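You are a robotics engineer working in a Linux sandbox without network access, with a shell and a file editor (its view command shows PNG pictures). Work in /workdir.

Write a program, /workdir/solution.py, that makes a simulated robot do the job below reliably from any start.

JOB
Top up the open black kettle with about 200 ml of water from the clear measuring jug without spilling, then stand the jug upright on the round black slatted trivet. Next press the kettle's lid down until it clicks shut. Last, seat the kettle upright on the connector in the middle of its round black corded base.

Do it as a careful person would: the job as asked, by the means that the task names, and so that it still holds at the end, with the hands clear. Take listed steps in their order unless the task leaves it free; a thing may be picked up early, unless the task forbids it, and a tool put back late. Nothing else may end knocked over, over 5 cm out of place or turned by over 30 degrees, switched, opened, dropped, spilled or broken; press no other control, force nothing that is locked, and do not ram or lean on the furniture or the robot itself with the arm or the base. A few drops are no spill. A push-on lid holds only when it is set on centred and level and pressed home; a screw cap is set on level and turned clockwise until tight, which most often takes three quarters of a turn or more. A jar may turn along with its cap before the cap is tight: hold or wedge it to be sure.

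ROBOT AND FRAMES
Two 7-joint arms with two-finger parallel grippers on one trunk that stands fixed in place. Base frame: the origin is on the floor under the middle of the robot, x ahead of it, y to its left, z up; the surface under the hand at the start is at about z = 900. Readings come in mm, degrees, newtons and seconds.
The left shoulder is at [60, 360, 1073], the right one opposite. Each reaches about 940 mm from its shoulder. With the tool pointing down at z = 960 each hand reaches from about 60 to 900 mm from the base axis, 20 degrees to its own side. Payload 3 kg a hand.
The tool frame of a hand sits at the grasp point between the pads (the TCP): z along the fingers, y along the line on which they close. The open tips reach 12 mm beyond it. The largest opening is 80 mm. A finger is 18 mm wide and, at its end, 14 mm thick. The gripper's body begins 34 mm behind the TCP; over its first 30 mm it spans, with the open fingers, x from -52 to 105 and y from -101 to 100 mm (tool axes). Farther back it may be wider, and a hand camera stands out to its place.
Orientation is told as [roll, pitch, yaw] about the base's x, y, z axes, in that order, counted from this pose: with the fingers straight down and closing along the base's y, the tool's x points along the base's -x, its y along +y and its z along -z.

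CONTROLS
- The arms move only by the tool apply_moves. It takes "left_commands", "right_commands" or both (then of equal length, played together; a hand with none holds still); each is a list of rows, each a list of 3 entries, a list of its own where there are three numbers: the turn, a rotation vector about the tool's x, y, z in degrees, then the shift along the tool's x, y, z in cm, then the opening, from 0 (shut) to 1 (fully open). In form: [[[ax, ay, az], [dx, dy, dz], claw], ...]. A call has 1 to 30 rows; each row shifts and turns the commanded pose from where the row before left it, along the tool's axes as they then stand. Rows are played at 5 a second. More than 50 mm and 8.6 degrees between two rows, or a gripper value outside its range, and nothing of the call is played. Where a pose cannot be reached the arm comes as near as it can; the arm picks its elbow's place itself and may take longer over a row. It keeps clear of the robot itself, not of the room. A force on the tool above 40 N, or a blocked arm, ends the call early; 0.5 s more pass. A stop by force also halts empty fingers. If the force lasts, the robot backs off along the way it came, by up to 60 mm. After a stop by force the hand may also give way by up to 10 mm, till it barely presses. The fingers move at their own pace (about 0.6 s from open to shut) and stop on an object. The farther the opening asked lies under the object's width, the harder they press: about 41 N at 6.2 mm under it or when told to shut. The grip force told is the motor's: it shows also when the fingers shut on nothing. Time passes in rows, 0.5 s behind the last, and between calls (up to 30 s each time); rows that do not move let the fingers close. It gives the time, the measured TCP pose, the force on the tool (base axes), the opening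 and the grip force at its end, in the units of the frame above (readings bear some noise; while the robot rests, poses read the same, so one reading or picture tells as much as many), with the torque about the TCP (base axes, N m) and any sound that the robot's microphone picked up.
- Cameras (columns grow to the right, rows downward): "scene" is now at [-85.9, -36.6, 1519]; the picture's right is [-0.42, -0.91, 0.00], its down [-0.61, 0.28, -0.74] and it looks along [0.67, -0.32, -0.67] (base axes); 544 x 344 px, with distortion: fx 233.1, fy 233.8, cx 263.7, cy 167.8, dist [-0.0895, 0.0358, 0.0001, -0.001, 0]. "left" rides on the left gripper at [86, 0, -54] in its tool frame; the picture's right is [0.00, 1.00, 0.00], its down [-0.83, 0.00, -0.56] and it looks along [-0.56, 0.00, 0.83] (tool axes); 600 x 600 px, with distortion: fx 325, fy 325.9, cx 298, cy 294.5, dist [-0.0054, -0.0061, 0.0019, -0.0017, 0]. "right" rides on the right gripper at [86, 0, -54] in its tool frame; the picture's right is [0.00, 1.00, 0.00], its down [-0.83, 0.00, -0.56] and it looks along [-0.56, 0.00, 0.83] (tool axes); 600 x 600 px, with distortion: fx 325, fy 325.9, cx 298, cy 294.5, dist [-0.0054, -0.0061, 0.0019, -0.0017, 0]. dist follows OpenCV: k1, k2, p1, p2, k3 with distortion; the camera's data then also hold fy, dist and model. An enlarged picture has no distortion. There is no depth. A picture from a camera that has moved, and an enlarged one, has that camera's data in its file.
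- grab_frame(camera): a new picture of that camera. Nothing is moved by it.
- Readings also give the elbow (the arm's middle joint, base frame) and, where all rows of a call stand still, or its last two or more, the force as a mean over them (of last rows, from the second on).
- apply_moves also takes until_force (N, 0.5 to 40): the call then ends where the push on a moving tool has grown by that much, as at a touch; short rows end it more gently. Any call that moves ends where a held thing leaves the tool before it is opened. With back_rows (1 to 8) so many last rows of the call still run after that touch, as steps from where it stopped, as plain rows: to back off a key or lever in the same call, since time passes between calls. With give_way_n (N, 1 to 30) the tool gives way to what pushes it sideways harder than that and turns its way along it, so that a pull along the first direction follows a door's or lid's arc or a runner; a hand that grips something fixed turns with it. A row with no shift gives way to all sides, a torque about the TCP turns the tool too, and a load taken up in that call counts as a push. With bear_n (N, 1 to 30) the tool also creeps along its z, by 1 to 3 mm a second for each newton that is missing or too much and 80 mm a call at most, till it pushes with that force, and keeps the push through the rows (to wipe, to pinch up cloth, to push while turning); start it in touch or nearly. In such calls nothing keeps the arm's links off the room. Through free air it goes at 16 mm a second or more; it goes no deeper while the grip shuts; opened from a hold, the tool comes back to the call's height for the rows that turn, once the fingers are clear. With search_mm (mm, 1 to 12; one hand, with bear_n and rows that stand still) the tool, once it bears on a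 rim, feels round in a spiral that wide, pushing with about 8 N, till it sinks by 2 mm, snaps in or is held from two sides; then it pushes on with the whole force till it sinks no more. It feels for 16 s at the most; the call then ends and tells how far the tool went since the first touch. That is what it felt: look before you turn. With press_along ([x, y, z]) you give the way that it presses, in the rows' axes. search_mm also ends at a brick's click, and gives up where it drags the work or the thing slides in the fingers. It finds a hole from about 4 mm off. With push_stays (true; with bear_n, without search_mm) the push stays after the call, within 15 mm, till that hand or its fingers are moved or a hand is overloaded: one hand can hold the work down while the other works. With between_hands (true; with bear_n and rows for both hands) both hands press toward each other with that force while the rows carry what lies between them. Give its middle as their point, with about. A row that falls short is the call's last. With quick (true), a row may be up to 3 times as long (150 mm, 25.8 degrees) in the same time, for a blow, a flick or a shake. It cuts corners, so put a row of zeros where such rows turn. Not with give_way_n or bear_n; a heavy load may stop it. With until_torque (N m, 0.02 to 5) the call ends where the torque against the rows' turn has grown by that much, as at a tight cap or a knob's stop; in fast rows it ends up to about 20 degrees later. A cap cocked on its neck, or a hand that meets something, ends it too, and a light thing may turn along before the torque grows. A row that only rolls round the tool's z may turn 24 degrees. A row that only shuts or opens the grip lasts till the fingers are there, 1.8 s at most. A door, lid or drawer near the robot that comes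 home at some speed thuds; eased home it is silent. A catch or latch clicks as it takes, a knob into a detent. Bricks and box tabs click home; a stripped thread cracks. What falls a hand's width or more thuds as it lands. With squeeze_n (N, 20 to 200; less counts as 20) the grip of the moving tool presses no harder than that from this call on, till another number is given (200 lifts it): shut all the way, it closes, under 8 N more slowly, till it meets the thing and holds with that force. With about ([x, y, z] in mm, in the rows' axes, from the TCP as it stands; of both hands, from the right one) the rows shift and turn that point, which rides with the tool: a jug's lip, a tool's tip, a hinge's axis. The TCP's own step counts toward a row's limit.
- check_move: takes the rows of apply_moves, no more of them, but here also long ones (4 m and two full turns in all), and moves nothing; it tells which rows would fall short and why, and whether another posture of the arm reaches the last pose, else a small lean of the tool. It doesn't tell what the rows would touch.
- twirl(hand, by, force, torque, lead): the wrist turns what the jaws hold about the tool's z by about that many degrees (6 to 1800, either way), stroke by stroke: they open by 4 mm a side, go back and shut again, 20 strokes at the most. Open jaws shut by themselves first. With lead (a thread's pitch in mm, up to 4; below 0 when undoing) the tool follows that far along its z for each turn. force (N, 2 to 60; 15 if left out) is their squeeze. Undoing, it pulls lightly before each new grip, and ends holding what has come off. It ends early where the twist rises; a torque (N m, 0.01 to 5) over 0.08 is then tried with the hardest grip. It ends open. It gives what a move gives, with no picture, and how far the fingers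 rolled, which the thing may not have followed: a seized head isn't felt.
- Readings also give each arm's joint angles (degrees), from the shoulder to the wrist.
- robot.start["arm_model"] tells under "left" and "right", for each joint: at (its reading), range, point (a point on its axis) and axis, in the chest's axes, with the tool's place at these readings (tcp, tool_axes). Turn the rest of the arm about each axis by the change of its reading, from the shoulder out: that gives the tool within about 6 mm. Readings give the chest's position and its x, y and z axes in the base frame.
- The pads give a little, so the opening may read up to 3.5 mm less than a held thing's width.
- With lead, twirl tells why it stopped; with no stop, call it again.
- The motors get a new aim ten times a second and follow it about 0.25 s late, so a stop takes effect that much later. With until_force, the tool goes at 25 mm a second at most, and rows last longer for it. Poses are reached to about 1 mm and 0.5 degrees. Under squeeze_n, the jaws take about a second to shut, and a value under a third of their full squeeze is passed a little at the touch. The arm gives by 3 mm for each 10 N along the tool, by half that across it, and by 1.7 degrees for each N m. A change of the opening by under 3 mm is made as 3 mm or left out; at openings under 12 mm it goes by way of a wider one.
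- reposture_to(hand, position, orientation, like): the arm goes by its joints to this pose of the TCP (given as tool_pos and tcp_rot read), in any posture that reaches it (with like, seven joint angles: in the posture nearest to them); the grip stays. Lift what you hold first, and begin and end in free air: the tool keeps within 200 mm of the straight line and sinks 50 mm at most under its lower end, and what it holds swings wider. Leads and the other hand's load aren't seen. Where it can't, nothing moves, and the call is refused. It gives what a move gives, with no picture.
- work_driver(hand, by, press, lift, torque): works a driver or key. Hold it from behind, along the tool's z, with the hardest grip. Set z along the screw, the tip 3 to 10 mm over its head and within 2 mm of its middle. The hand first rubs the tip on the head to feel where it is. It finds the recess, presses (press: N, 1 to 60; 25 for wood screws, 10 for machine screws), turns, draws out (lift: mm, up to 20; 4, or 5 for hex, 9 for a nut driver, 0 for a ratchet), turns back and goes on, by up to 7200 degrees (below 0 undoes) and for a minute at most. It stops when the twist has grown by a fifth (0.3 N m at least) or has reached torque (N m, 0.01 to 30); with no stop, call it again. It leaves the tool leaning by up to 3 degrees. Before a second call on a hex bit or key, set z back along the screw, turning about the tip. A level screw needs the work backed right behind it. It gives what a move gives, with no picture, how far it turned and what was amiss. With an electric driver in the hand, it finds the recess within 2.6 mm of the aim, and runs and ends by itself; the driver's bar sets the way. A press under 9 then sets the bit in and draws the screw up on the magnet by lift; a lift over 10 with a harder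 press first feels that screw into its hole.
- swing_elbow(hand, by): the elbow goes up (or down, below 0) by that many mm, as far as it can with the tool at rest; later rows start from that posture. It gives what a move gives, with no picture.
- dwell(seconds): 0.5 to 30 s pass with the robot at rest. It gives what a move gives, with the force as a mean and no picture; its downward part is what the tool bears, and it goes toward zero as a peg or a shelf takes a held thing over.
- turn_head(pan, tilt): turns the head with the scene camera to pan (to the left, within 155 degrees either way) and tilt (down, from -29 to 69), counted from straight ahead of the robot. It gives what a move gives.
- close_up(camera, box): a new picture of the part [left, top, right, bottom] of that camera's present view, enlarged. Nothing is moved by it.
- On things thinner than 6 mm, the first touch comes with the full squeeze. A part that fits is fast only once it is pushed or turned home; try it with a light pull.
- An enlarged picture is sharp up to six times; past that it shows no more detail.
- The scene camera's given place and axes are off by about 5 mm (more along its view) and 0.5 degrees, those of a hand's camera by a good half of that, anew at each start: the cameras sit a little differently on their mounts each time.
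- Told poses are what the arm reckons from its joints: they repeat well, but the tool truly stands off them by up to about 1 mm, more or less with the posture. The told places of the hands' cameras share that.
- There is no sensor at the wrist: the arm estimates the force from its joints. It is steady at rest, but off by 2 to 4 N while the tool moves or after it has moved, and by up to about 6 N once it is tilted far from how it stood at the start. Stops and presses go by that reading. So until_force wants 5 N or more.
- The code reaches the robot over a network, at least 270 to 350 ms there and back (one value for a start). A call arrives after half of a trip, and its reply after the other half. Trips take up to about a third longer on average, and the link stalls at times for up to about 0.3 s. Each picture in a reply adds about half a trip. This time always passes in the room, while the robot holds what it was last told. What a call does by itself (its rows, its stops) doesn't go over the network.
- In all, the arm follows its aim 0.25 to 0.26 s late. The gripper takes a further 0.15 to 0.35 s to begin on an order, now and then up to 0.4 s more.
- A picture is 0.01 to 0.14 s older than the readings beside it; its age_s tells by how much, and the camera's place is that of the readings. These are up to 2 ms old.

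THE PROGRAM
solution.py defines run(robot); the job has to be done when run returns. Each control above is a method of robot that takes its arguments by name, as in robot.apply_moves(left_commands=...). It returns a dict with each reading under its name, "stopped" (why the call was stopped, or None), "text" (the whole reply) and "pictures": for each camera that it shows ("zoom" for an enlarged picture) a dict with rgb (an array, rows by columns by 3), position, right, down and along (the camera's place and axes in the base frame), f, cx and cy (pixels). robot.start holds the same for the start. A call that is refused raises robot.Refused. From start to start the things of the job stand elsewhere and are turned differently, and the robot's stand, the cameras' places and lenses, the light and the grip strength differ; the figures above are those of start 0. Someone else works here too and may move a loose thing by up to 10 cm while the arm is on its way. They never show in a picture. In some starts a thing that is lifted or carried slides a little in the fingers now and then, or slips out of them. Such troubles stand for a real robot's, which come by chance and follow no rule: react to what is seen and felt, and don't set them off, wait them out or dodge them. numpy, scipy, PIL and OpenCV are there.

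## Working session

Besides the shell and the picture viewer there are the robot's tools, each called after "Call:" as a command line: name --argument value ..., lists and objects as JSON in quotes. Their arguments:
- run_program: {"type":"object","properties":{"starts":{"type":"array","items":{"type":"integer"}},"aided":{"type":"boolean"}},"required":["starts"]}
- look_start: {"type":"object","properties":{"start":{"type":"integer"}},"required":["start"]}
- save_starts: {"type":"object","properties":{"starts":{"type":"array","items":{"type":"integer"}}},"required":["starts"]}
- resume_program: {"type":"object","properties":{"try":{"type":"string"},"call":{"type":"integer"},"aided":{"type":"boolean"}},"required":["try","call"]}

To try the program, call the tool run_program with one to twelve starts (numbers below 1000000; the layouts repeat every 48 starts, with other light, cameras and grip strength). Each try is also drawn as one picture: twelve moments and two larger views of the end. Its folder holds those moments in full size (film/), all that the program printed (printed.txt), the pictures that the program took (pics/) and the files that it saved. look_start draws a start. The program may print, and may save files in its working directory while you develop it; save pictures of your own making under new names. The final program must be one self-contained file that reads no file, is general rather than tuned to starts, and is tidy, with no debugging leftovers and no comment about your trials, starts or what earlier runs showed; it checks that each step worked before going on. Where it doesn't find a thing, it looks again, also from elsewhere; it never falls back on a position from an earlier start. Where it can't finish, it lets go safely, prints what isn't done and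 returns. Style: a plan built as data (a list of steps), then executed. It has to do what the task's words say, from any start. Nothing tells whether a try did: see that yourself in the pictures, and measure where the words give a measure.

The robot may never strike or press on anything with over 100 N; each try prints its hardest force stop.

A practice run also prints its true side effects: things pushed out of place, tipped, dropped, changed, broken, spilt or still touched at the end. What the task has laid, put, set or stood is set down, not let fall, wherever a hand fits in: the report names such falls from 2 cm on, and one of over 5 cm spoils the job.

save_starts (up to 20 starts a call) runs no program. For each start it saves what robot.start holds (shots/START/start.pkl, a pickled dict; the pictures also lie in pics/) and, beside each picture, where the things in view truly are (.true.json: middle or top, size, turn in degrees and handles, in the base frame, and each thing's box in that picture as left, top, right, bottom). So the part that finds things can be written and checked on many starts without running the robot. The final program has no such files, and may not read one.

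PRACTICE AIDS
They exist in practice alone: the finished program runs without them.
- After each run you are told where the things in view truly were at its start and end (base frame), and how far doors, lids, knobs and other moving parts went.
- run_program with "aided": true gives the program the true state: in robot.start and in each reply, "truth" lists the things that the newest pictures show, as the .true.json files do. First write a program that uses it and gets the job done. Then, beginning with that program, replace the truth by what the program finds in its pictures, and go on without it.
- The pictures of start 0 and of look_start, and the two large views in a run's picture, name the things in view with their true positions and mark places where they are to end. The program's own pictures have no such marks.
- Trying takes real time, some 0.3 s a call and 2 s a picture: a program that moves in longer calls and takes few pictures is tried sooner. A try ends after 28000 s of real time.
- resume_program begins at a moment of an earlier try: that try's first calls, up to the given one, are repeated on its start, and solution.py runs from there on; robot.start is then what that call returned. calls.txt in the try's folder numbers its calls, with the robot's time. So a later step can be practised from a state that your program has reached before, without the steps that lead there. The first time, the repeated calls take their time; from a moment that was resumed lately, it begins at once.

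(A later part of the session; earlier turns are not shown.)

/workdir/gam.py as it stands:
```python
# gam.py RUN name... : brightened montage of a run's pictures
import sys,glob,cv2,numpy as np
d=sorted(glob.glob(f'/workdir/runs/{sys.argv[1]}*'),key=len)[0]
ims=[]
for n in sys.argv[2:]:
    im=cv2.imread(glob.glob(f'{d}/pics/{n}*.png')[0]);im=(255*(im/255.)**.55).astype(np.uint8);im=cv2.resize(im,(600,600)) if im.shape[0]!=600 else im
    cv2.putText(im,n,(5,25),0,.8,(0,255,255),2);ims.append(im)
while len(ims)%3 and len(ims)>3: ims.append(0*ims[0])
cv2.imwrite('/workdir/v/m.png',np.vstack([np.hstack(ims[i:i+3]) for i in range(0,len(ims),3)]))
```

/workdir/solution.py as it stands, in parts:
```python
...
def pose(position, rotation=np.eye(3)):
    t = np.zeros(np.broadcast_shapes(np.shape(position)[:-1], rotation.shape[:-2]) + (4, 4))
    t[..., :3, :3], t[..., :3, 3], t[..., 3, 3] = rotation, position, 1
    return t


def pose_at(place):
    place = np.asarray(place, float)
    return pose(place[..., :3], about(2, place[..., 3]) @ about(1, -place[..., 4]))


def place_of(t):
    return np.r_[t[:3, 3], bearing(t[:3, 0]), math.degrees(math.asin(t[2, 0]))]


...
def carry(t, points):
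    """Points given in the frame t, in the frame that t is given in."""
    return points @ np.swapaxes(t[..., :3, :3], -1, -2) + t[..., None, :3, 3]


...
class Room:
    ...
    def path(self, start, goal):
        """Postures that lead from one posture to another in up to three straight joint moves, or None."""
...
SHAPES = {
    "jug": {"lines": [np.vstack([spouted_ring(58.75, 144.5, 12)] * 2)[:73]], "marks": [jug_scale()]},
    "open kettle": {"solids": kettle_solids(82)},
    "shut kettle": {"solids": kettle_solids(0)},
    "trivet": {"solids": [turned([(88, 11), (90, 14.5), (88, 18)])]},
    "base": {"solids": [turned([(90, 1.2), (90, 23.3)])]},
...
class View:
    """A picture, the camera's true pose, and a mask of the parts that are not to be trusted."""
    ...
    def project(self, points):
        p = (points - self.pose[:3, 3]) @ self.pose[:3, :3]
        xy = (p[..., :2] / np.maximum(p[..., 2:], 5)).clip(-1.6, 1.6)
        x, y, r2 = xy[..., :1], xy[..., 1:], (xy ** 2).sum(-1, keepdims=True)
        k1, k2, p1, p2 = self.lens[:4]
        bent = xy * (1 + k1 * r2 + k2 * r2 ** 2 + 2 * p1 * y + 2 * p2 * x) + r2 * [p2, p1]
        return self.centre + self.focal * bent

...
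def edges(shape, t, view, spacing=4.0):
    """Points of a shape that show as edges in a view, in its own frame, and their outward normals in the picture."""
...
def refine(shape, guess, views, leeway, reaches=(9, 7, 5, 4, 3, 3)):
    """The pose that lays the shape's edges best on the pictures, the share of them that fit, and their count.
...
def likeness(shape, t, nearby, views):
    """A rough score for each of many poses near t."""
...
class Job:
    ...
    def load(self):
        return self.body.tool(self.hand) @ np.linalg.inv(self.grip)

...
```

View /workdir/v/m342.png

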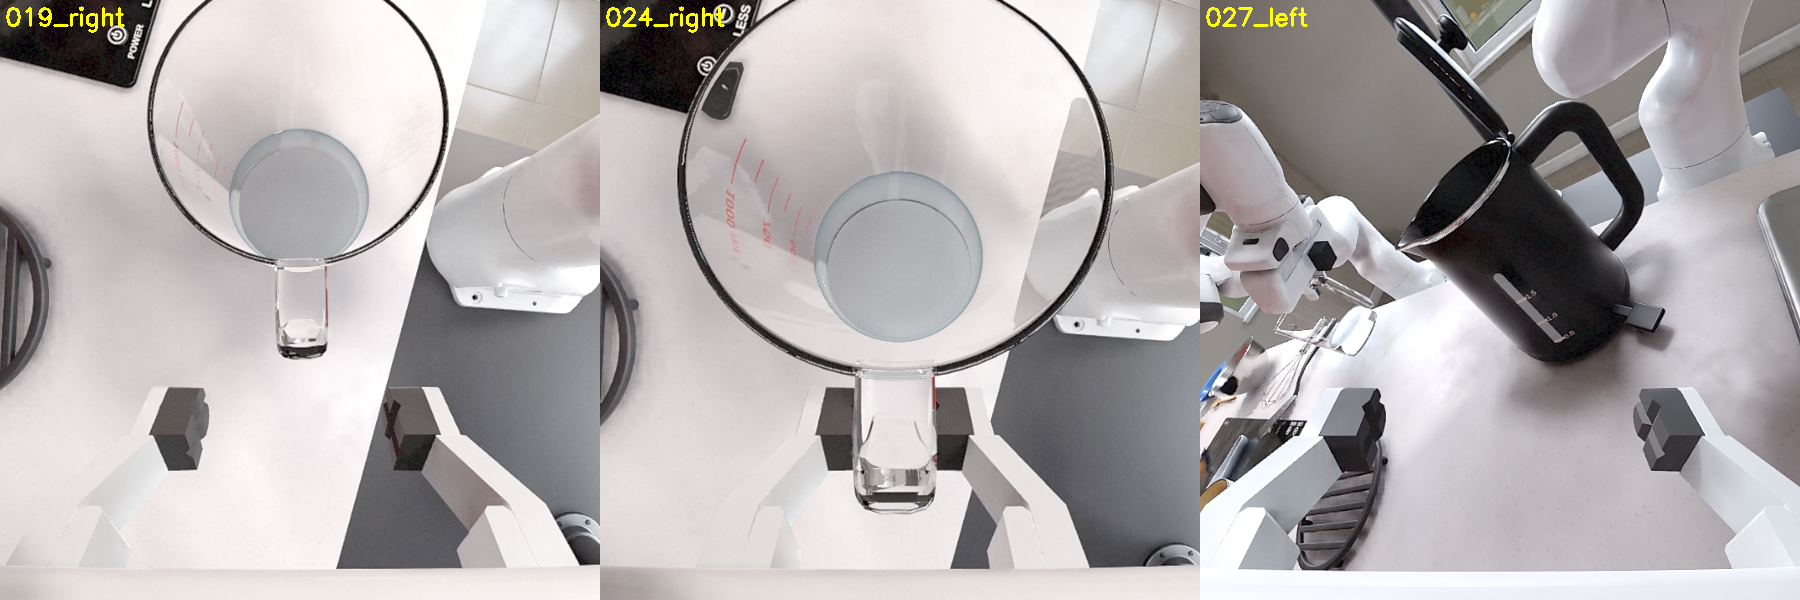

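View /workdir/v/m340.png

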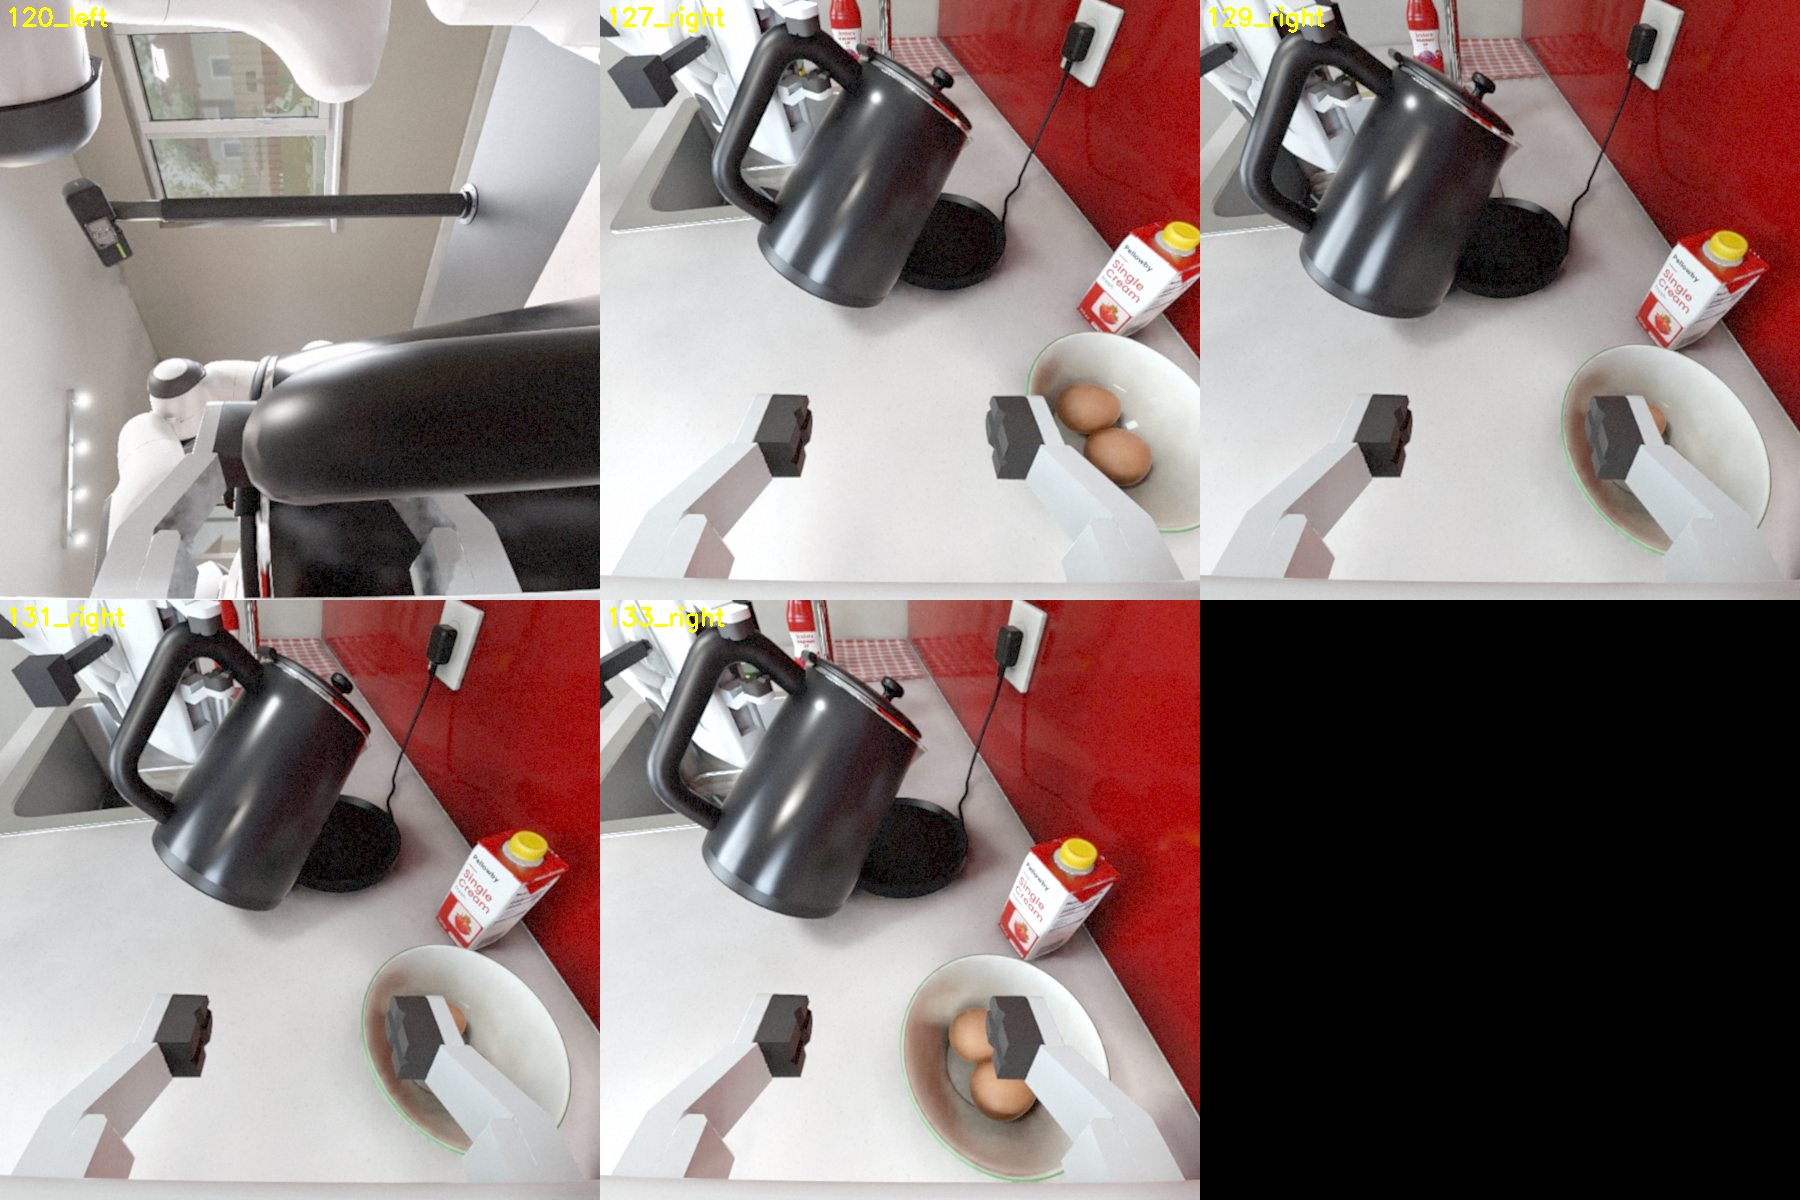

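```bash
cd /workdir; python3 gam.py 050_start340 108_left 114_left 115_right 121_right 123_right 127_right; cp v/m.png v/m340.png; ls runs/050_start340/film; for n in 114_left 120_left 121_right 123_right 127_right 129_right 131_right 133_right; do echo $n; cat runs/050_start340/pics/$n.json | tr -d ' \n' | cut -c1-330; echo; done; cat src/d_vision.py | sed -n 1,400p | grep -n "def " 
```

```text
00_0s.png
01_51s.png
02_72s.png
03_93s.png
04_120s.png
05_151s.png
06_184s.png
07_219s.png
08_259s.png
09_313s.png
10_375s.png
11_424s.png
114_left
{"position":[589.0,292.9,1078.8],"right":[-0.0017,0.0025,-1.0],"down":[0.6073,-0.7944,-0.0031],"along":[-0.7944,-0.6073,-0.0001],"f":325.0,"cx":298.0,"cy":294.5,"fy":325.9,"dist":[-0.0054,-0.0061,0.0019,-0.0017,0],"model":"radial","age_s":0.03}

120_left
{"position":[526.5,290.6,1119.9],"right":[0.0041,-0.0058,-1.0],"down":[0.6138,-0.7894,0.0071],"along":[-0.7894,-0.6139,0.0004],"f":325.0,"cx":298.0,"cy":294.5,"fy":325.9,"dist":[-0.0054,-0.0061,0.0019,-0.0017,0],"model":"radial","age_s":0.023}

121_right
{"position":[492.8,-115.1,1251.0],"right":[0.9849,0.1726,0.0001],"down":[0.1362,-0.7768,-0.6149],"along":[-0.1061,0.6057,-0.7887],"f":325.0,"cx":298.0,"cy":294.5,"fy":325.9,"dist":[-0.0054,-0.0061,0.0019,-0.0017,0],"model":"radial","age_s":0.033}

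123_right
{"position":[698.6,-92.4,1221.9],"right":[0.9849,-0.1731,-0.0003],"down":[-0.1367,-0.7767,-0.6148],"along":[0.1062,0.6057,-0.7887],"f":325.0,"cx":298.0,"cy":294.5,"fy":325.9,"dist":[-0.0054,-0.0061,0.0019,-0.0017,0],"model":"radial","age_s":0.027}

127_right
{"position":[698.1,-92.4,1222.2],"right":[0.9849,-0.1733,0.0006],"down":[-0.1364,-0.7767,-0.6149],"along":[0.107,0.6056,-0.7886],"f":325.0,"cx":298.0,"cy":294.5,"fy":325.9,"dist":[-0.0054,-0.0061,0.0019,-0.0017,0],"model":"radial","age_s":0.023}

129_right
{"position":[753.7,-88.4,1222.1],"right":[0.9849,-0.1733,0.0005],"down":[-0.1364,-0.7769,-0.6147],"along":[0.107,0.6053,-0.7888],"f":325.0,"cx":298.0,"cy":294.5,"fy":325.9,"dist":[-0.0054,-0.0061,0.0019,-0.0017,0],"model":"radial","age_s":0.029}

131_right
{"position":[753.2,-88.5,1222.3],"right":[0.9848,-0.1736,0.0009],"down":[-0.1363,-0.7767,-0.615],"along":[0.1074,0.6055,-0.7885],"f":325.0,"cx":298.0,"cy":294.5,"fy":325.9,"dist":[-0.0054,-0.0061,0.0019,-0.0017,0],"model":"radial","age_s":0.025}

133_right
{"position":[800.2,-87.1,1222.5],"right":[0.9848,-0.1734,0.0011],"down":[-0.136,-0.7768,-0.6149],"along":[0.1075,0.6055,-0.7886],"f":325.0,"cx":298.0,"cy":294.5,"fy":325.9,"dist":[-0.0054,-0.0061,0.0019,-0.0017,0],"model":"radial","age_s":0.021}

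4:def ring(radius, z, count=40):
8:def spouted_ring(radius, z, spout, count=72):
13:def turned(profile):
17:def box(low, high):
21:def tube(points, radius):
26:def jug_bore(z):
30:def jug_scale():
36:def kettle_solids(lid_angle):
46:def both_fingers(parts, width):
50:def hand_solids(width):
76:def shape_in(t, shape):
83:    def __init__(self, picture, mount=np.eye(4)):
95:    def project(self, points):
103:    def draw(self, mask, points, value):
107:    def hide(self, solids):
111:    def past(self, shape, t):
118:    def hide_balls(self, balls):
122:    def sample(self, image, pixels):
128:    def sees(self, pixels, normals):
132:def spread_along(points, pixels, spacing):
142:def edges(shape, t, view, spacing=4.0):
160:def contrast(shape, view, pixels, normals, gap):
170:def pixels_per_mm(view, points):
174:def matches(shape, t, view, reach):
193:def nudged(t, change):
197:def refine(shape, guess, views, leeway, reaches=(9, 7, 5, 4, 3, 3)):
207:        def misses(c):
221:def likeness(shape, t, nearby, views):
240:def marks_on(shape, poses, views):
249:def search(shape, leeway, views, low, high, z):
266:def merit(fit):
270:def settle(shape, leeway, guess, views):
288:def likeliest(shape, around, spread, views, count):
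294:def in_hand(shape, name, taken, grip, tool, views):
312:def open_lid_in(views, kettle):
318:def stripes_on(t, views):
331:def water_edge(jug, view, levels):
342:def water_in(jug, view, least, most):
350:def true_mount(pictures, width):
```

View /workdir/v/m340.png

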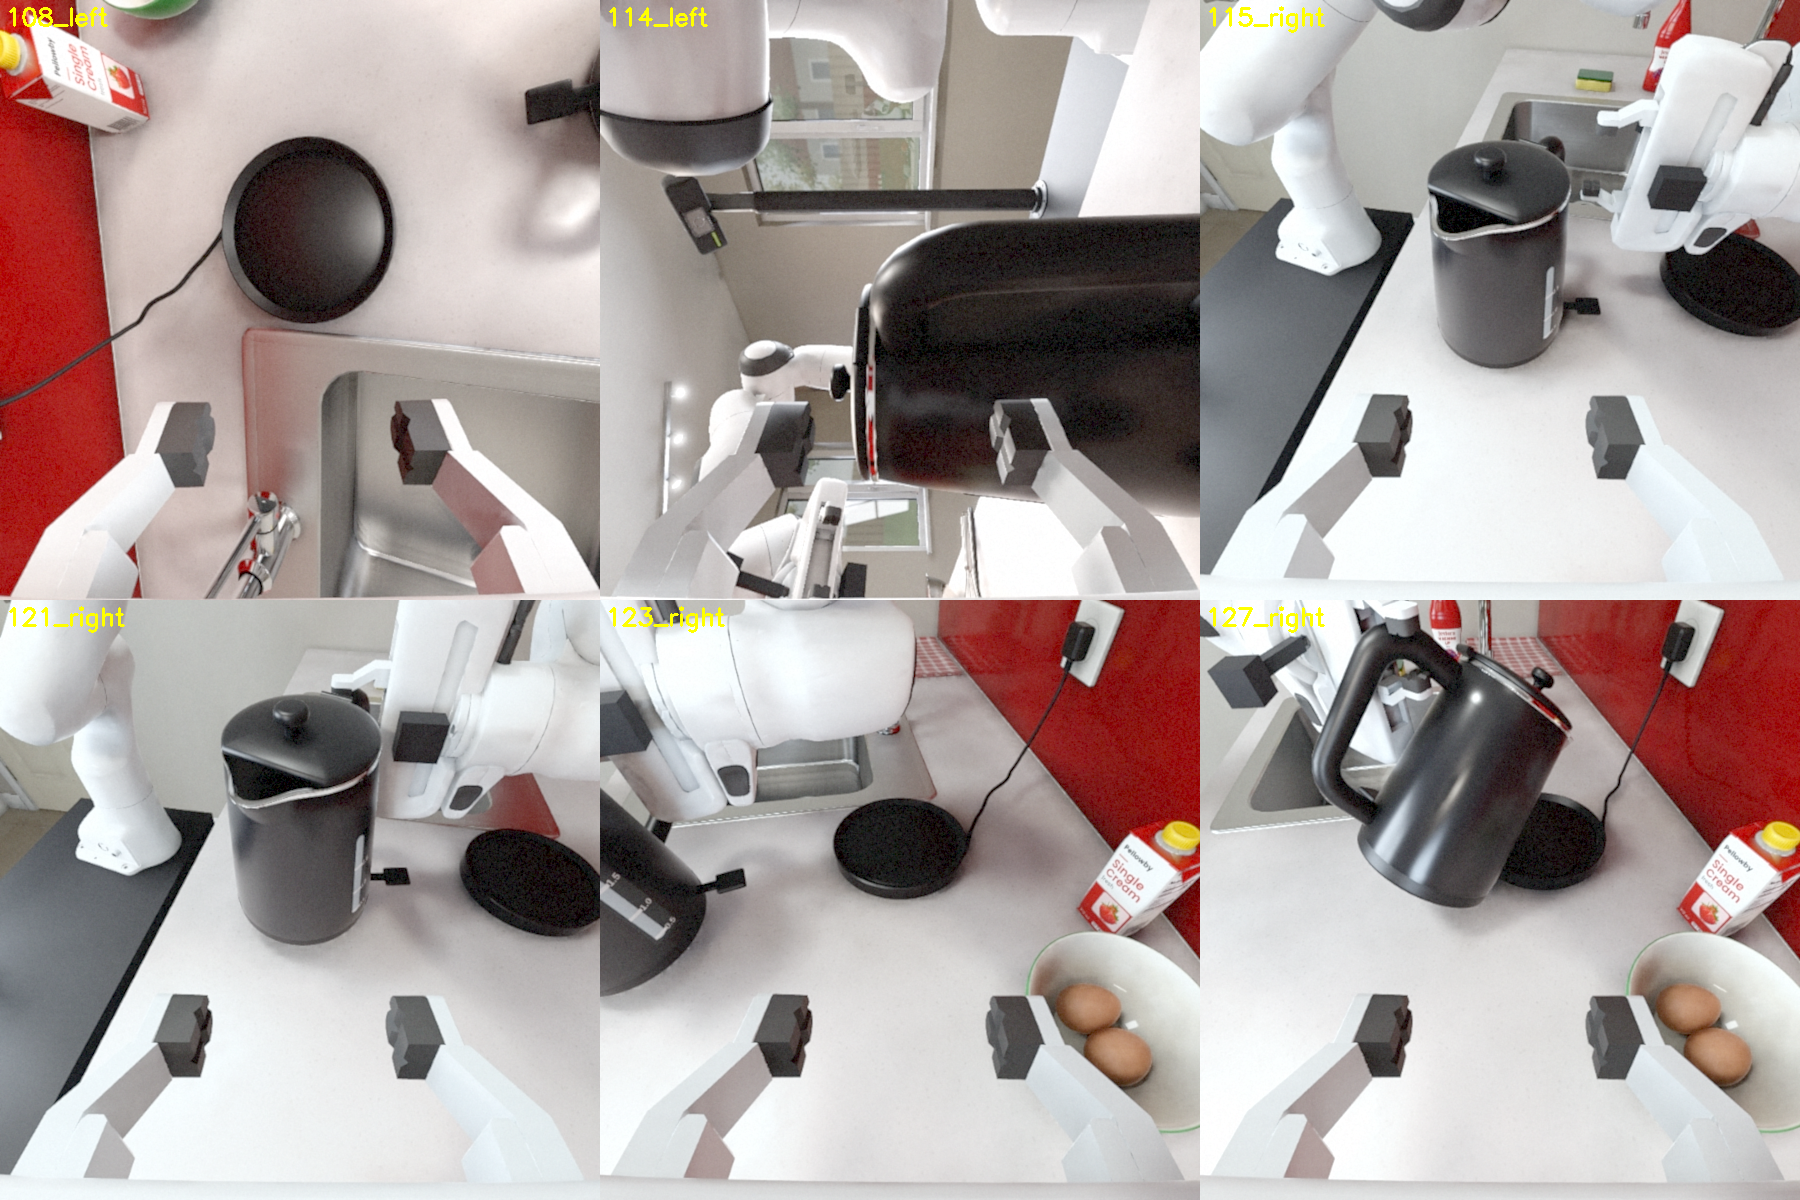

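```bash
cd /workdir; cat src/d_vision.py
```

```text
# ---------------------------------------------------------------- seeing
# Each thing is found by laying the edges of its shape on the edges in the pictures.

def ring(radius, z, count=40):
    return heading(np.linspace(0, 360, count, endpoint=False)) * np.reshape(radius, (-1, 1)) + z * UP


def spouted_ring(radius, z, spout, count=72):
    off_spout = np.linspace(-180, 180, count, endpoint=False)
    return ring(radius + spout * np.exp(-(off_spout / 17.2) ** 2), z, count)


def turned(profile):
    return np.vstack([ring(radius, z) for radius, z in profile])


def box(low, high):
    return np.array([[x, y, z] for x in (low[0], high[0]) for y in (low[1], high[1]) for z in (low[2], high[2])], float)


def tube(points, radius):
    ball = np.vstack([ring(radius * math.cos(a), radius * math.sin(a), 12) for a in np.linspace(-1.3, 1.3, 7)])
    return [np.vstack([ball + a, ball + b]) for a, b in zip(points, points[1:])]


def jug_bore(z):
    return 47.5 + 0.069 * z


def jug_scale():
    """Points on the jug's red scale: its lines, and the figures beside the long ones."""
    marks = [(120.2, 70), (107, 102), (93.5, 79), (79.3, 102), (64.8, 79), (49.7, 102)]
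    return np.vstack([heading(-np.arange(first, 111.5, 2.0)) * (jug_bore(z) + 2.2) + z * UP for z, first in marks])


def kettle_solids(lid_angle):
    handle = [(62, 179), (100, 179), (120, 163), (125, 120), (126, 65), (113, 46), (80, 36)]
    lid = [turned([(52, -8), (59, 0), (36, 5)]).clip([-42.5, -60, -60], 60) + [-62, 0, 0],
           turned([(12.3, 18), (12.3, 21.5), (8, 26)]) + [-75, 0, 0]]
    return ([turned([(76.5, 0), (78.8, 5), (69.6, 100), (57.5, 196)]),
             np.vstack([spouted_ring(57.5, 196, 18.5)[32:41], [-62, 0, 157]]),
             carry(pose_at([0, 0, 0, -60, 0]), box((97, -12, 20), (125.5, 12, 24)))]
            + tube(np.insert(handle, 1, 0, axis=1), 11.4) + [carry(lid_frame(lid_angle), part) for part in lid])


def both_fingers(parts, width):
    return [(np.array(part, float) + [0, width / 2, 0]) * [1, side, 1] for part in parts for side in (1, -1)]


def hand_solids(width):
    fingers = [box((-10, -1, -10), (10, 16, 12.5)),
               np.vstack([box((-11, 5, -14), (10, 18, -6)), box((-13, 4, -40), (13, 30, -24))])]
    return both_fingers(fingers, width) + [box((-34, -60, -60), (24, 60, -34))]


# The borders on a finger, in the tool frame with the pad's face at y = 0.
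FINGER_BORDERS = [[(8.0, 2.0, 10.4), (8.1, 13.0, 10.6)], [(8.4, 9.6, 9.5), (8.5, 9.6, -4.0)],
                  [(8.6, 14.5, 9.0), (8.9, 14.4, -4.5)], [(6.4, 8.8, -4.9), (-8.6, 8.6, -5.1)],
                  [(-9.4, 7.5, -4.9), (-9.0, 1.5, -5.0)], [(8.5, 16.6, -6.1), (10.6, 24.2, -21.0)],
                  [(-10.0, 9.0, -6.2), (-10.6, 16.9, -20.5)], [(9.4, 12.2, -22.9), (-7.6, 11.7, -23.2)]]
# A shape has dark solids, seen by their outline; thin lines, dark or light; or borders of any contrast.
# It may bear red marks.
SHAPES = {
    "jug": {"lines": [np.vstack([spouted_ring(58.75, 144.5, 12)] * 2)[:73]], "marks": [jug_scale()]},
    "open kettle": {"solids": kettle_solids(82)},
    "shut kettle": {"solids": kettle_solids(0)},
    "trivet": {"solids": [turned([(88, 11), (90, 14.5), (88, 18)])]},
    "base": {"solids": [turned([(90, 1.2), (90, 23.3)])]},
    "hob": {"solids": [box((0, -580, 2), (470, 0, 4))]},
}
# How far a standing thing may be from a first guess, along and about its own axes. The base may lie on its cord.
LEEWAY = {"jug": [20, 20, 0, 0, 0, 3], "kettle": [20, 20, 0, 0, 0, 20], "raised kettle": [20, 20, 3, 2, 2, 20],
          "trivet": [20, 20, 0, 0, 0, 0], "base": [20, 20, 4, 3, 3, 0], "hob": [20, 20, 0, 0, 0, 0]}


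def shape_in(t, shape):
    return {kind: [carry(t, part) for part in parts] for kind, parts in shape.items()}


class View:
    """A picture, the camera's true pose, and a mask of the parts that are not to be trusted."""

    def __init__(self, picture, mount=np.eye(4)):
        axes = np.column_stack([picture["right"], picture["down"], picture["along"]])
        self.told = pose(picture["position"], Rotation.from_matrix(axes).as_matrix())
        self.pose = self.told @ mount
        self.focal = np.array([picture["f"], picture.get("fy", picture["f"])])
        self.centre = np.array([picture["cx"], picture["cy"]])
        self.lens = picture.get("dist", np.zeros(5))
        self.rgb = cv2.GaussianBlur(picture["rgb"].astype(np.float32), (0, 0), 0.6)
        self.light = self.rgb.max(2)
        self.red = cv2.GaussianBlur(np.log((self.rgb[..., 0] + 15) / (self.rgb[..., 1] + 15)), (0, 0), 1)
        self.clear = np.ones(self.light.shape, np.uint8)

    def project(self, points):
        p = (points - self.pose[:3, 3]) @ self.pose[:3, :3]
        xy = (p[..., :2] / np.maximum(p[..., 2:], 5)).clip(-1.6, 1.6)
        x, y, r2 = xy[..., :1], xy[..., 1:], (xy ** 2).sum(-1, keepdims=True)
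        k1, k2, p1, p2 = self.lens[:4]
        bent = xy * (1 + k1 * r2 + k2 * r2 ** 2 + 2 * p1 * y + 2 * p2 * x) + r2 * [p2, p1]
        return self.centre + self.focal * bent

    def draw(self, mask, points, value):
        if ((points - self.pose[:3, 3]) @ self.pose[:3, 2]).max() > 20:
            cv2.fillConvexPoly(mask, cv2.convexHull(np.round(self.project(points)).astype(np.int32)), value)

    def hide(self, solids):
        for points in solids:
            self.draw(self.clear, points, 0)

    def past(self, shape, t):
        """This view without the part that a thing covers."""
        view = copy.copy(self)
        view.clear = self.clear.copy()
        view.hide(shape_in(t, shape).get("solids", []))
        return view

    def hide_balls(self, balls):
        self.hide([tube([ball[:3]] * 2, 1.08 * ball[3])[0] for ball in balls
                   if (ball[:3] - self.pose[:3, 3]) @ self.pose[:3, 2] > ball[3] / 2])

    def sample(self, image, pixels):
        flat = pixels.reshape(-1, pixels.shape[-2], 2).astype(np.float32)
        values = np.vstack([cv2.remap(image, part, None, cv2.INTER_LINEAR)
                            for part in np.array_split(flat, len(flat) // 30000 + 1)])
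        return values.reshape(pixels.shape[:-1] + image.shape[2:])

    def sees(self, pixels, normals):
        return (self.sample(self.clear, pixels + 3 * normals) > 0) & (self.sample(self.clear, pixels - 3 * normals) > 0)


def spread_along(points, pixels, spacing):
    """Points at an even spacing along a line as it is pictured, and its normals there."""
    steps = np.diff(pixels, axis=0)
    ends = np.r_[0, np.cumsum(np.linalg.norm(steps, axis=1) + 1e-9)]
    at = np.arange(spacing / 2, ends[-1], spacing)
    i = np.searchsorted(ends, at) - 1
    share = ((at - ends[i]) / (ends[i + 1] - ends[i]))[:, None]
    return points[i] + share * (points[i + 1] - points[i]), unit(steps[i])[:, ::-1] * [1, -1]


def edges(shape, t, view, spacing=4.0):
    """Points of a shape that show as edges in a view, in its own frame, and their outward normals in the picture."""
    found = [spread_along(line, view.project(carry(t, line)), spacing)
             for kind in ("lines", "borders") for line in shape.get(kind, [])]
    covered = np.zeros(view.light.shape, np.uint8)
    for solid in shape.get("solids", []):
        view.draw(covered, carry(t, solid), 1)
    for solid in shape.get("solids", []):
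        pixels = view.project(carry(t, solid))
        hull = cv2.convexHull(pixels.astype(np.float32), returnPoints=False)[:, 0]
        hull = np.r_[hull, hull[0]]
        points, normals = spread_along(solid[hull], pixels[hull], spacing * max(1, pixels_per_mm(view, carry(t, solid)) / 1.5))
        if len(points):
            outside = view.sample(covered, view.project(carry(t, points)) + 3 * normals) == 0
            found.append((points[outside], normals[outside]))
    return tuple(np.vstack(part) for part in zip((np.zeros((0, 3)), np.zeros((0, 2))), *found))


def contrast(shape, view, pixels, normals, gap):
    """How much the picture looks like the shape's kind of edge at these pixels, from 0 to 1, and in grey levels."""
    inner, outer = (view.sample(view.light, pixels + side * gap * normals) for side in (-1, 1))
    change = abs(outer - inner) if "borders" in shape else outer - inner
    if "lines" in shape:
        line = sum(view.sample(view.light, pixels + side * gap * normals) for side in (-0.3, 0, 0.3)) / 3
        change = np.maximum(np.minimum(inner, outer) - line, 0.6 * (line - np.maximum(inner, outer)))
    return np.maximum(change, 0) / (np.maximum(inner, outer) + 25), change


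def pixels_per_mm(view, points):
    return view.focal[0] / np.median(np.linalg.norm(points - view.pose[:3, 3], axis=-1))


def matches(shape, t, view, reach):
    """Edge points of the shape, their normals, the nearest edges found in the picture, and how clear these are."""
    points, normals = edges(shape, t, view)
    pixels = view.project(carry(t, points))
    seen = view.sees(pixels, normals) if len(points) else np.zeros(0, bool)
    points, normals, pixels = points[seen], normals[seen], pixels[seen]
    if not len(points):
        return points, normals, pixels, np.zeros(0)
    offsets = np.arange(-reach, reach + 0.1, 0.25)
    probes = pixels[:, None] + offsets[:, None] * normals[:, None]
    gap = max(2.2, 2.6 * pixels_per_mm(view, carry(t, points))) if "lines" in shape else 1.2
    strength, change = contrast(shape, view, probes, normals[:, None], gap)
    peak = np.zeros(change.shape, bool)
    peak[:, 1:-1] = (change[:, 1:-1] >= change[:, :-2]) & (change[:, 1:-1] > change[:, 2:])
    worth = peak * np.minimum(strength, 0.35) * (1 - 0.5 * (offsets / reach) ** 2)
    best, row = worth.argmax(1), np.arange(len(points))
    return points, normals, probes[row, best], np.clip(peak[row, best] * strength[row, best] / 0.12 - 0.3, 0, 1)


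def nudged(t, change):
    return t @ pose(change[..., :3], Rotation.from_rotvec(change[..., 3:], degrees=True).as_matrix())


def refine(shape, guess, views, leeway, reaches=(9, 7, 5, 4, 3, 3)):
    """The pose that lays the shape's edges best on the pictures, the share of them that fit, and their count.

    leeway says how far the pose may be from the guess, along and about the thing's own axes.
    """
    change, leeway = np.zeros(6), np.maximum(leeway, 1e-4)
    for reach in reaches:
        pairs = [(view, *matches(shape, nudged(guess, change), view, reach)) for view in views]
        clearness = np.concatenate([pair[4] for pair in pairs])

        def misses(c):
            return np.concatenate([((view.project(carry(nudged(guess, c), points)) - found) * normals).sum(1)
                                   for view, points, normals, found, _ in pairs])

        for _ in range(3):
            miss = misses(change)
            slope = np.column_stack([(misses(change + 0.05 * e) - miss) / 0.05 for e in np.eye(6)])
            weight = 0.3 * clearness / (1 + (miss / (0.25 * reach)) ** 2)
            change -= np.linalg.solve(slope.T * weight @ slope + np.diag(leeway ** -2.0),
                                      slope.T * weight @ miss + change / leeway ** 2)
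    fitting = (clearness > 0.3) & (abs(misses(change)) < 2)
    return nudged(guess, change), fitting.sum() / max(len(fitting), 1), len(fitting)


def likeness(shape, t, nearby, views):
    """A rough score for each of many poses near t."""
    score, total = np.zeros(len(nearby)), 10
    for view in views:
        points, normals = edges(shape, t, view, 8)
        if len(points):
            scale = pixels_per_mm(view, carry(t, points))
            pixels = view.project(carry(nearby, points))
            if "lines" in shape:
                gap = max(2.4, 2.6 * scale)
                strength = np.max([contrast(shape, view, pixels + side * gap * normals, normals, gap)[0]
                                   for side in (-0.6, 0, 0.6)], 0).clip(0, 0.25)
            else:
                strength = contrast(shape, view, pixels, normals, np.clip(6 * scale, 4, 12))[0].clip(0, 0.6)
            seen = view.sees(pixels, normals)
            score, total = score + (strength * seen).sum(1), total + (0.25 + 0.75 * seen).sum(1)
    return score / total


def marks_on(shape, poses, views):
    """How well a shape's marks, if it has any, show in some poses: from 0 to 1."""
    score = np.zeros(np.shape(poses)[:-2])
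    for view, points in itertools.product(views, shape.get("marks", [])):
        under, on, over = (view.sample(view.red, view.project(carry(poses, points + z * UP))) for z in (-6.5, 0, 6.5))
        score += ((on - np.maximum(under, over)) / 0.06).clip(0, 1).mean(-1) / len(views)
    return score


def search(shape, leeway, views, low, high, z):
    """Fits (pose, share, count) of an upright shape between two corners of the counter, the likeliest first."""
    step = 5 if "lines" in shape else 10
    near = pose(grid(*[np.arange(-40, 40, step) + step / 2] * 2, [0]))
    found, yaws = [], range(0, 360, 20) if leeway[5] >= 20 else [0]
    for x, y, yaw in grid(np.arange(low[0], high[0], 80) + 40, np.arange(low[1], high[1], 80) + 40, yaws):
        t = pose_at([x, y, z, yaw, 0])
        score = likeness(shape, t, near @ t, views)
        found.append((score.max(), near[score.argmax()] @ t))
    chosen = []
    for _, t in sorted(found, key=lambda f: -f[0]):
        if len(chosen) < 8 and all(math.dist(t[:2, 3], c[:2, 3]) > 25 or abs(turn_between(t, c)[2]) > 25 for c in chosen):
            chosen.append(t)
    fits = [settle(shape, leeway, t, views) for t in chosen]
    return sorted(fits, key=merit, reverse=True)


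def merit(fit):
    return fit[1] * fit[2] / (fit[2] + 30)


def settle(shape, leeway, guess, views):
    """The best upright fit close to a guess. A marked shape is otherwise almost round, so it may face anywhere."""
    if "marks" in shape:
        guess = refine(shape, guess, views, leeway)[0]
        facings = nudged(guess, grid([0], [0], [0], [0], [0], range(0, 360, 4)))
        score = [likeness(shape, t, t[None], views)[0] for t in facings] + 0.1 * marks_on(shape, facings, views)
        guess = facings[score.argmax()]
    elif leeway[5]:
        nearby = nudged(guess, grid([-3, 0, 3], [-3, 0, 3], [0], [0], [0], np.arange(-12, 13, 3)))
        guess = nearby[likeness(shape, guess, nearby, views).argmax()]
    offsets = grid([0, -6, 6], [0, -6, 6], [0], [0], [0], [0])[:9 if leeway[2] else 1]
    fit = max((refine(shape, t, views, leeway) for t in nudged(guess, offsets)), key=merit)
    x, y, z, yaw, _ = place_of(fit[0])
    if z < COUNTER - 0.1:
        return refine(shape, pose_at([x, y, COUNTER, yaw, 0]), views, np.multiply(leeway, [1, 1, 0, 0, 0, 1]))
    return fit


def likeliest(shape, around, spread, views, count):
    """The likeliest of many poses scattered round a guess."""
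    poses = nudged(around, np.random.default_rng(0).normal(size=(count, 6)) * spread)
    return poses[(likeness(shape, around, poses, views) + 0.3 * marks_on(shape, poses, views)).argmax()]


def in_hand(shape, name, taken, grip, tool, views):
    """The pose and share of a held thing's fit. Since it was taken it may have sagged, and seldom slipped."""
    pivot, slip, sag = pose(taken[:3, 3]), np.array(SLIP[name]), np.eye(6)[4]
    shape = shape_in(np.linalg.inv(pivot), shape)
    first, last = (tool @ np.linalg.inv(g) @ pivot for g in (taken, grip))
    tried = [(0.0, last)] + [(0.02, likeliest(shape, t, 14 * sag, views, 400)) for t in (first, last)]
    for angle in (2, -7, -16, -25):
        rough = likeliest(shape, nudged(first, angle * sag), slip, views, 5000)
        tried.append((0.1 if "marks" in shape else 0.03, likeliest(shape, rough, slip / 3, views, 1500)))
    fits = []
    for doubt, guess in tried:
        t, share, count = refine(shape, guess, views, np.maximum(PLAY[name], [1, 1, 1, 0.4, 0.4, 0.4]), (10, 7, 5, 4, 3))
        share *= count > 40
        change = np.r_[(np.linalg.inv(guess) @ t)[:3, 3], turn_between(guess, t)] * np.sign(PLAY[name])
        fits.append((share + marks_on(shape, t, views) - doubt, nudged(guess, change) @ np.linalg.inv(pivot), share))
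    return max(fits, key=lambda fit: fit[0])[1:]


def open_lid_in(views, kettle):
    """The share of an open lid's outline that shows over the kettle, and the count of its points in view."""
    views = [view.past(SHAPES["shut kettle"], kettle @ pose(3 * UP)) for view in views]
    return refine(SHAPES["open kettle"], kettle, views, [1, 1, 1, 0, 0, 1], (5, 4))[1:]


def stripes_on(t, views):
    """How strongly a dark disc is striped."""
    across = np.arange(-46, 46.1, 2)
    points = carry(t, grid(across, across, [18]))
    stripes = []
    for view in views:
        pixels = view.project(points)
        if view.sample(view.clear, pixels).mean() > 0.9:
            patch = view.sample(view.light, pixels).reshape(len(across), -1)
            stripes.append(abs(patch - cv2.GaussianBlur(patch, (0, 0), 4)).mean() / np.median(view.light))
    return max(stripes, default=0)


def water_edge(jug, view, levels):
    """How well the water's edge shows at each of some levels on the jug's axis."""
    around = heading(np.arange(0, 360, 3))
    depth = levels[:, None] - jug_bore(levels)[:, None] * (around @ jug[2, :3]) / jug[2, 2]
    pixels = view.project(carry(jug, (jug_bore(depth) + 0.2)[..., None] * around + depth[..., None] * UP))
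    normals = unit(pixels - pixels.mean(1, keepdims=True))
    inner, outer = (np.log(view.sample(view.rgb, pixels + side * 1.5 * normals) + 10) for side in (-1, 1))
    darker = outer - inner
    return (darker[..., 0].clip(0, 0.25) + 2 * (darker[..., 0] - darker[..., 2]).clip(-0.05, 0.08)).mean(1)


def water_in(jug, view, least, most):
    """The volume within bounds that suits a view of the jug best, and how clearly it shows."""
    levels = np.arange(4, 100, 0.25)
    volumes = math.pi * (levels - 3.5) * jug_bore((levels + 3.5) / 2) ** 2 / 1000
    score = water_edge(jug, view, levels) * (volumes > least) * (volumes < most)
    return volumes[score.argmax()], score.max()


def true_mount(pictures, width):
    """Where a hand's camera really sits, from where it is told to, judged by the fingers in its pictures."""
    shape = shape_in(np.linalg.inv(CAMERA_MOUNT), {"borders": both_fingers(FINGER_BORDERS, width)})
    views = [View({**picture, "position": np.zeros(3), "right": [1, 0, 0], "down": [0, 1, 0], "along": UP})
             for picture in pictures]
    shifts = grid(*[np.arange(-11, 11.1, 0.8)] * 2, np.arange(-15, 15.1, 1.5))[:, None]
    points, normals = edges(shape, np.eye(4), views[0], 8)
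    score = np.min([contrast(shape, view, view.project(points + shifts), normals, 2.5)[0] for view in views], 0)
    guess = pose(shifts[np.minimum(score, 0.3).sum(1).argmax(), 0])
    return np.linalg.inv(refine(shape, guess, views, [5, 5, 5, 0.3, 0.3, 0.3], (4, 3, 3, 2.5))[0])
```

```bash
cd /workdir; cat > /tmp/f340.py <<'E'
import sys,json,cv2,numpy as np
sys.path.insert(0,'/workdir')
from solution import *
np.set_printoptions(suppress=True,precision=1)
def V(n):
    d='/workdir/runs/050_start340/pics/'+n
    p=json.load(open(d+'.json'));p['rgb']=cv2.imread(d+'.png')[...,::-1];return View(p)
ims=[]
for n,around in (('121_right',(440,150)),('127_right',(740,236)),('131_right',(790,236))):
    v=V(n);best=[]
    rng=np.random.default_rng(0)
    for yaw in range(0,360,20):
      for tilt in (0,10,20,30):
       for z in (920,950):
        t=pose_at([*around,z,yaw,tilt])
        P=pose(rng.normal(size=(500,3))*[30,30,12])@t
        s=likeness(SHAPES['shut kettle'],t,P,[v]);best.append((s.max(),P[s.argmax()]))
    best.sort(key=lambda b:-b[0])
    fits=[refine(SHAPES['shut kettle'],b[1],[v],[20,20,20,8,8,10],(20,14,9,7,5,4,3)) for b in best[:25]]
    t,s,c=max(fits,key=merit)
    print(n,place_of(t),'roll',np.degrees(np.arcsin(t[2,1])),s,c,'grip pt',carry(t,np.array([[81,0,179.]])))
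    im=v.rgb.copy();im=(255*(im/255.)**.55).astype(np.uint8)[...,::-1].copy()
    pts,_=edges(SHAPES['shut kettle'],t,v)
    for p in v.project(carry(t,pts)): cv2.circle(im,tuple(int(a) for a in p),1,(0,255,0),-1)
    ims.append(im)
cv2.imwrite('/workdir/v/m.png',np.hstack(ims))
E
python3 /tmp/f340.py
```

```text
121_right [454.4 135.9 938.2  70.3   4.3] roll 0.9959799848533221 0.9282511210762332 223 grip pt [[ 480.   198.3 1122.7]]
127_right [ 662.2  209.9  929.1 -179.5   31.6] roll 0.3092603650500409 0.6090651558073654 353 grip pt [[ 686.8  211.2 1124. ]]
131_right [ 711.6  214.5  932.  -177.9   33.9] roll -1.3523785138438662 0.6309859154929578 355 grip pt [[ 744.4  210.6 1125.7]]
```

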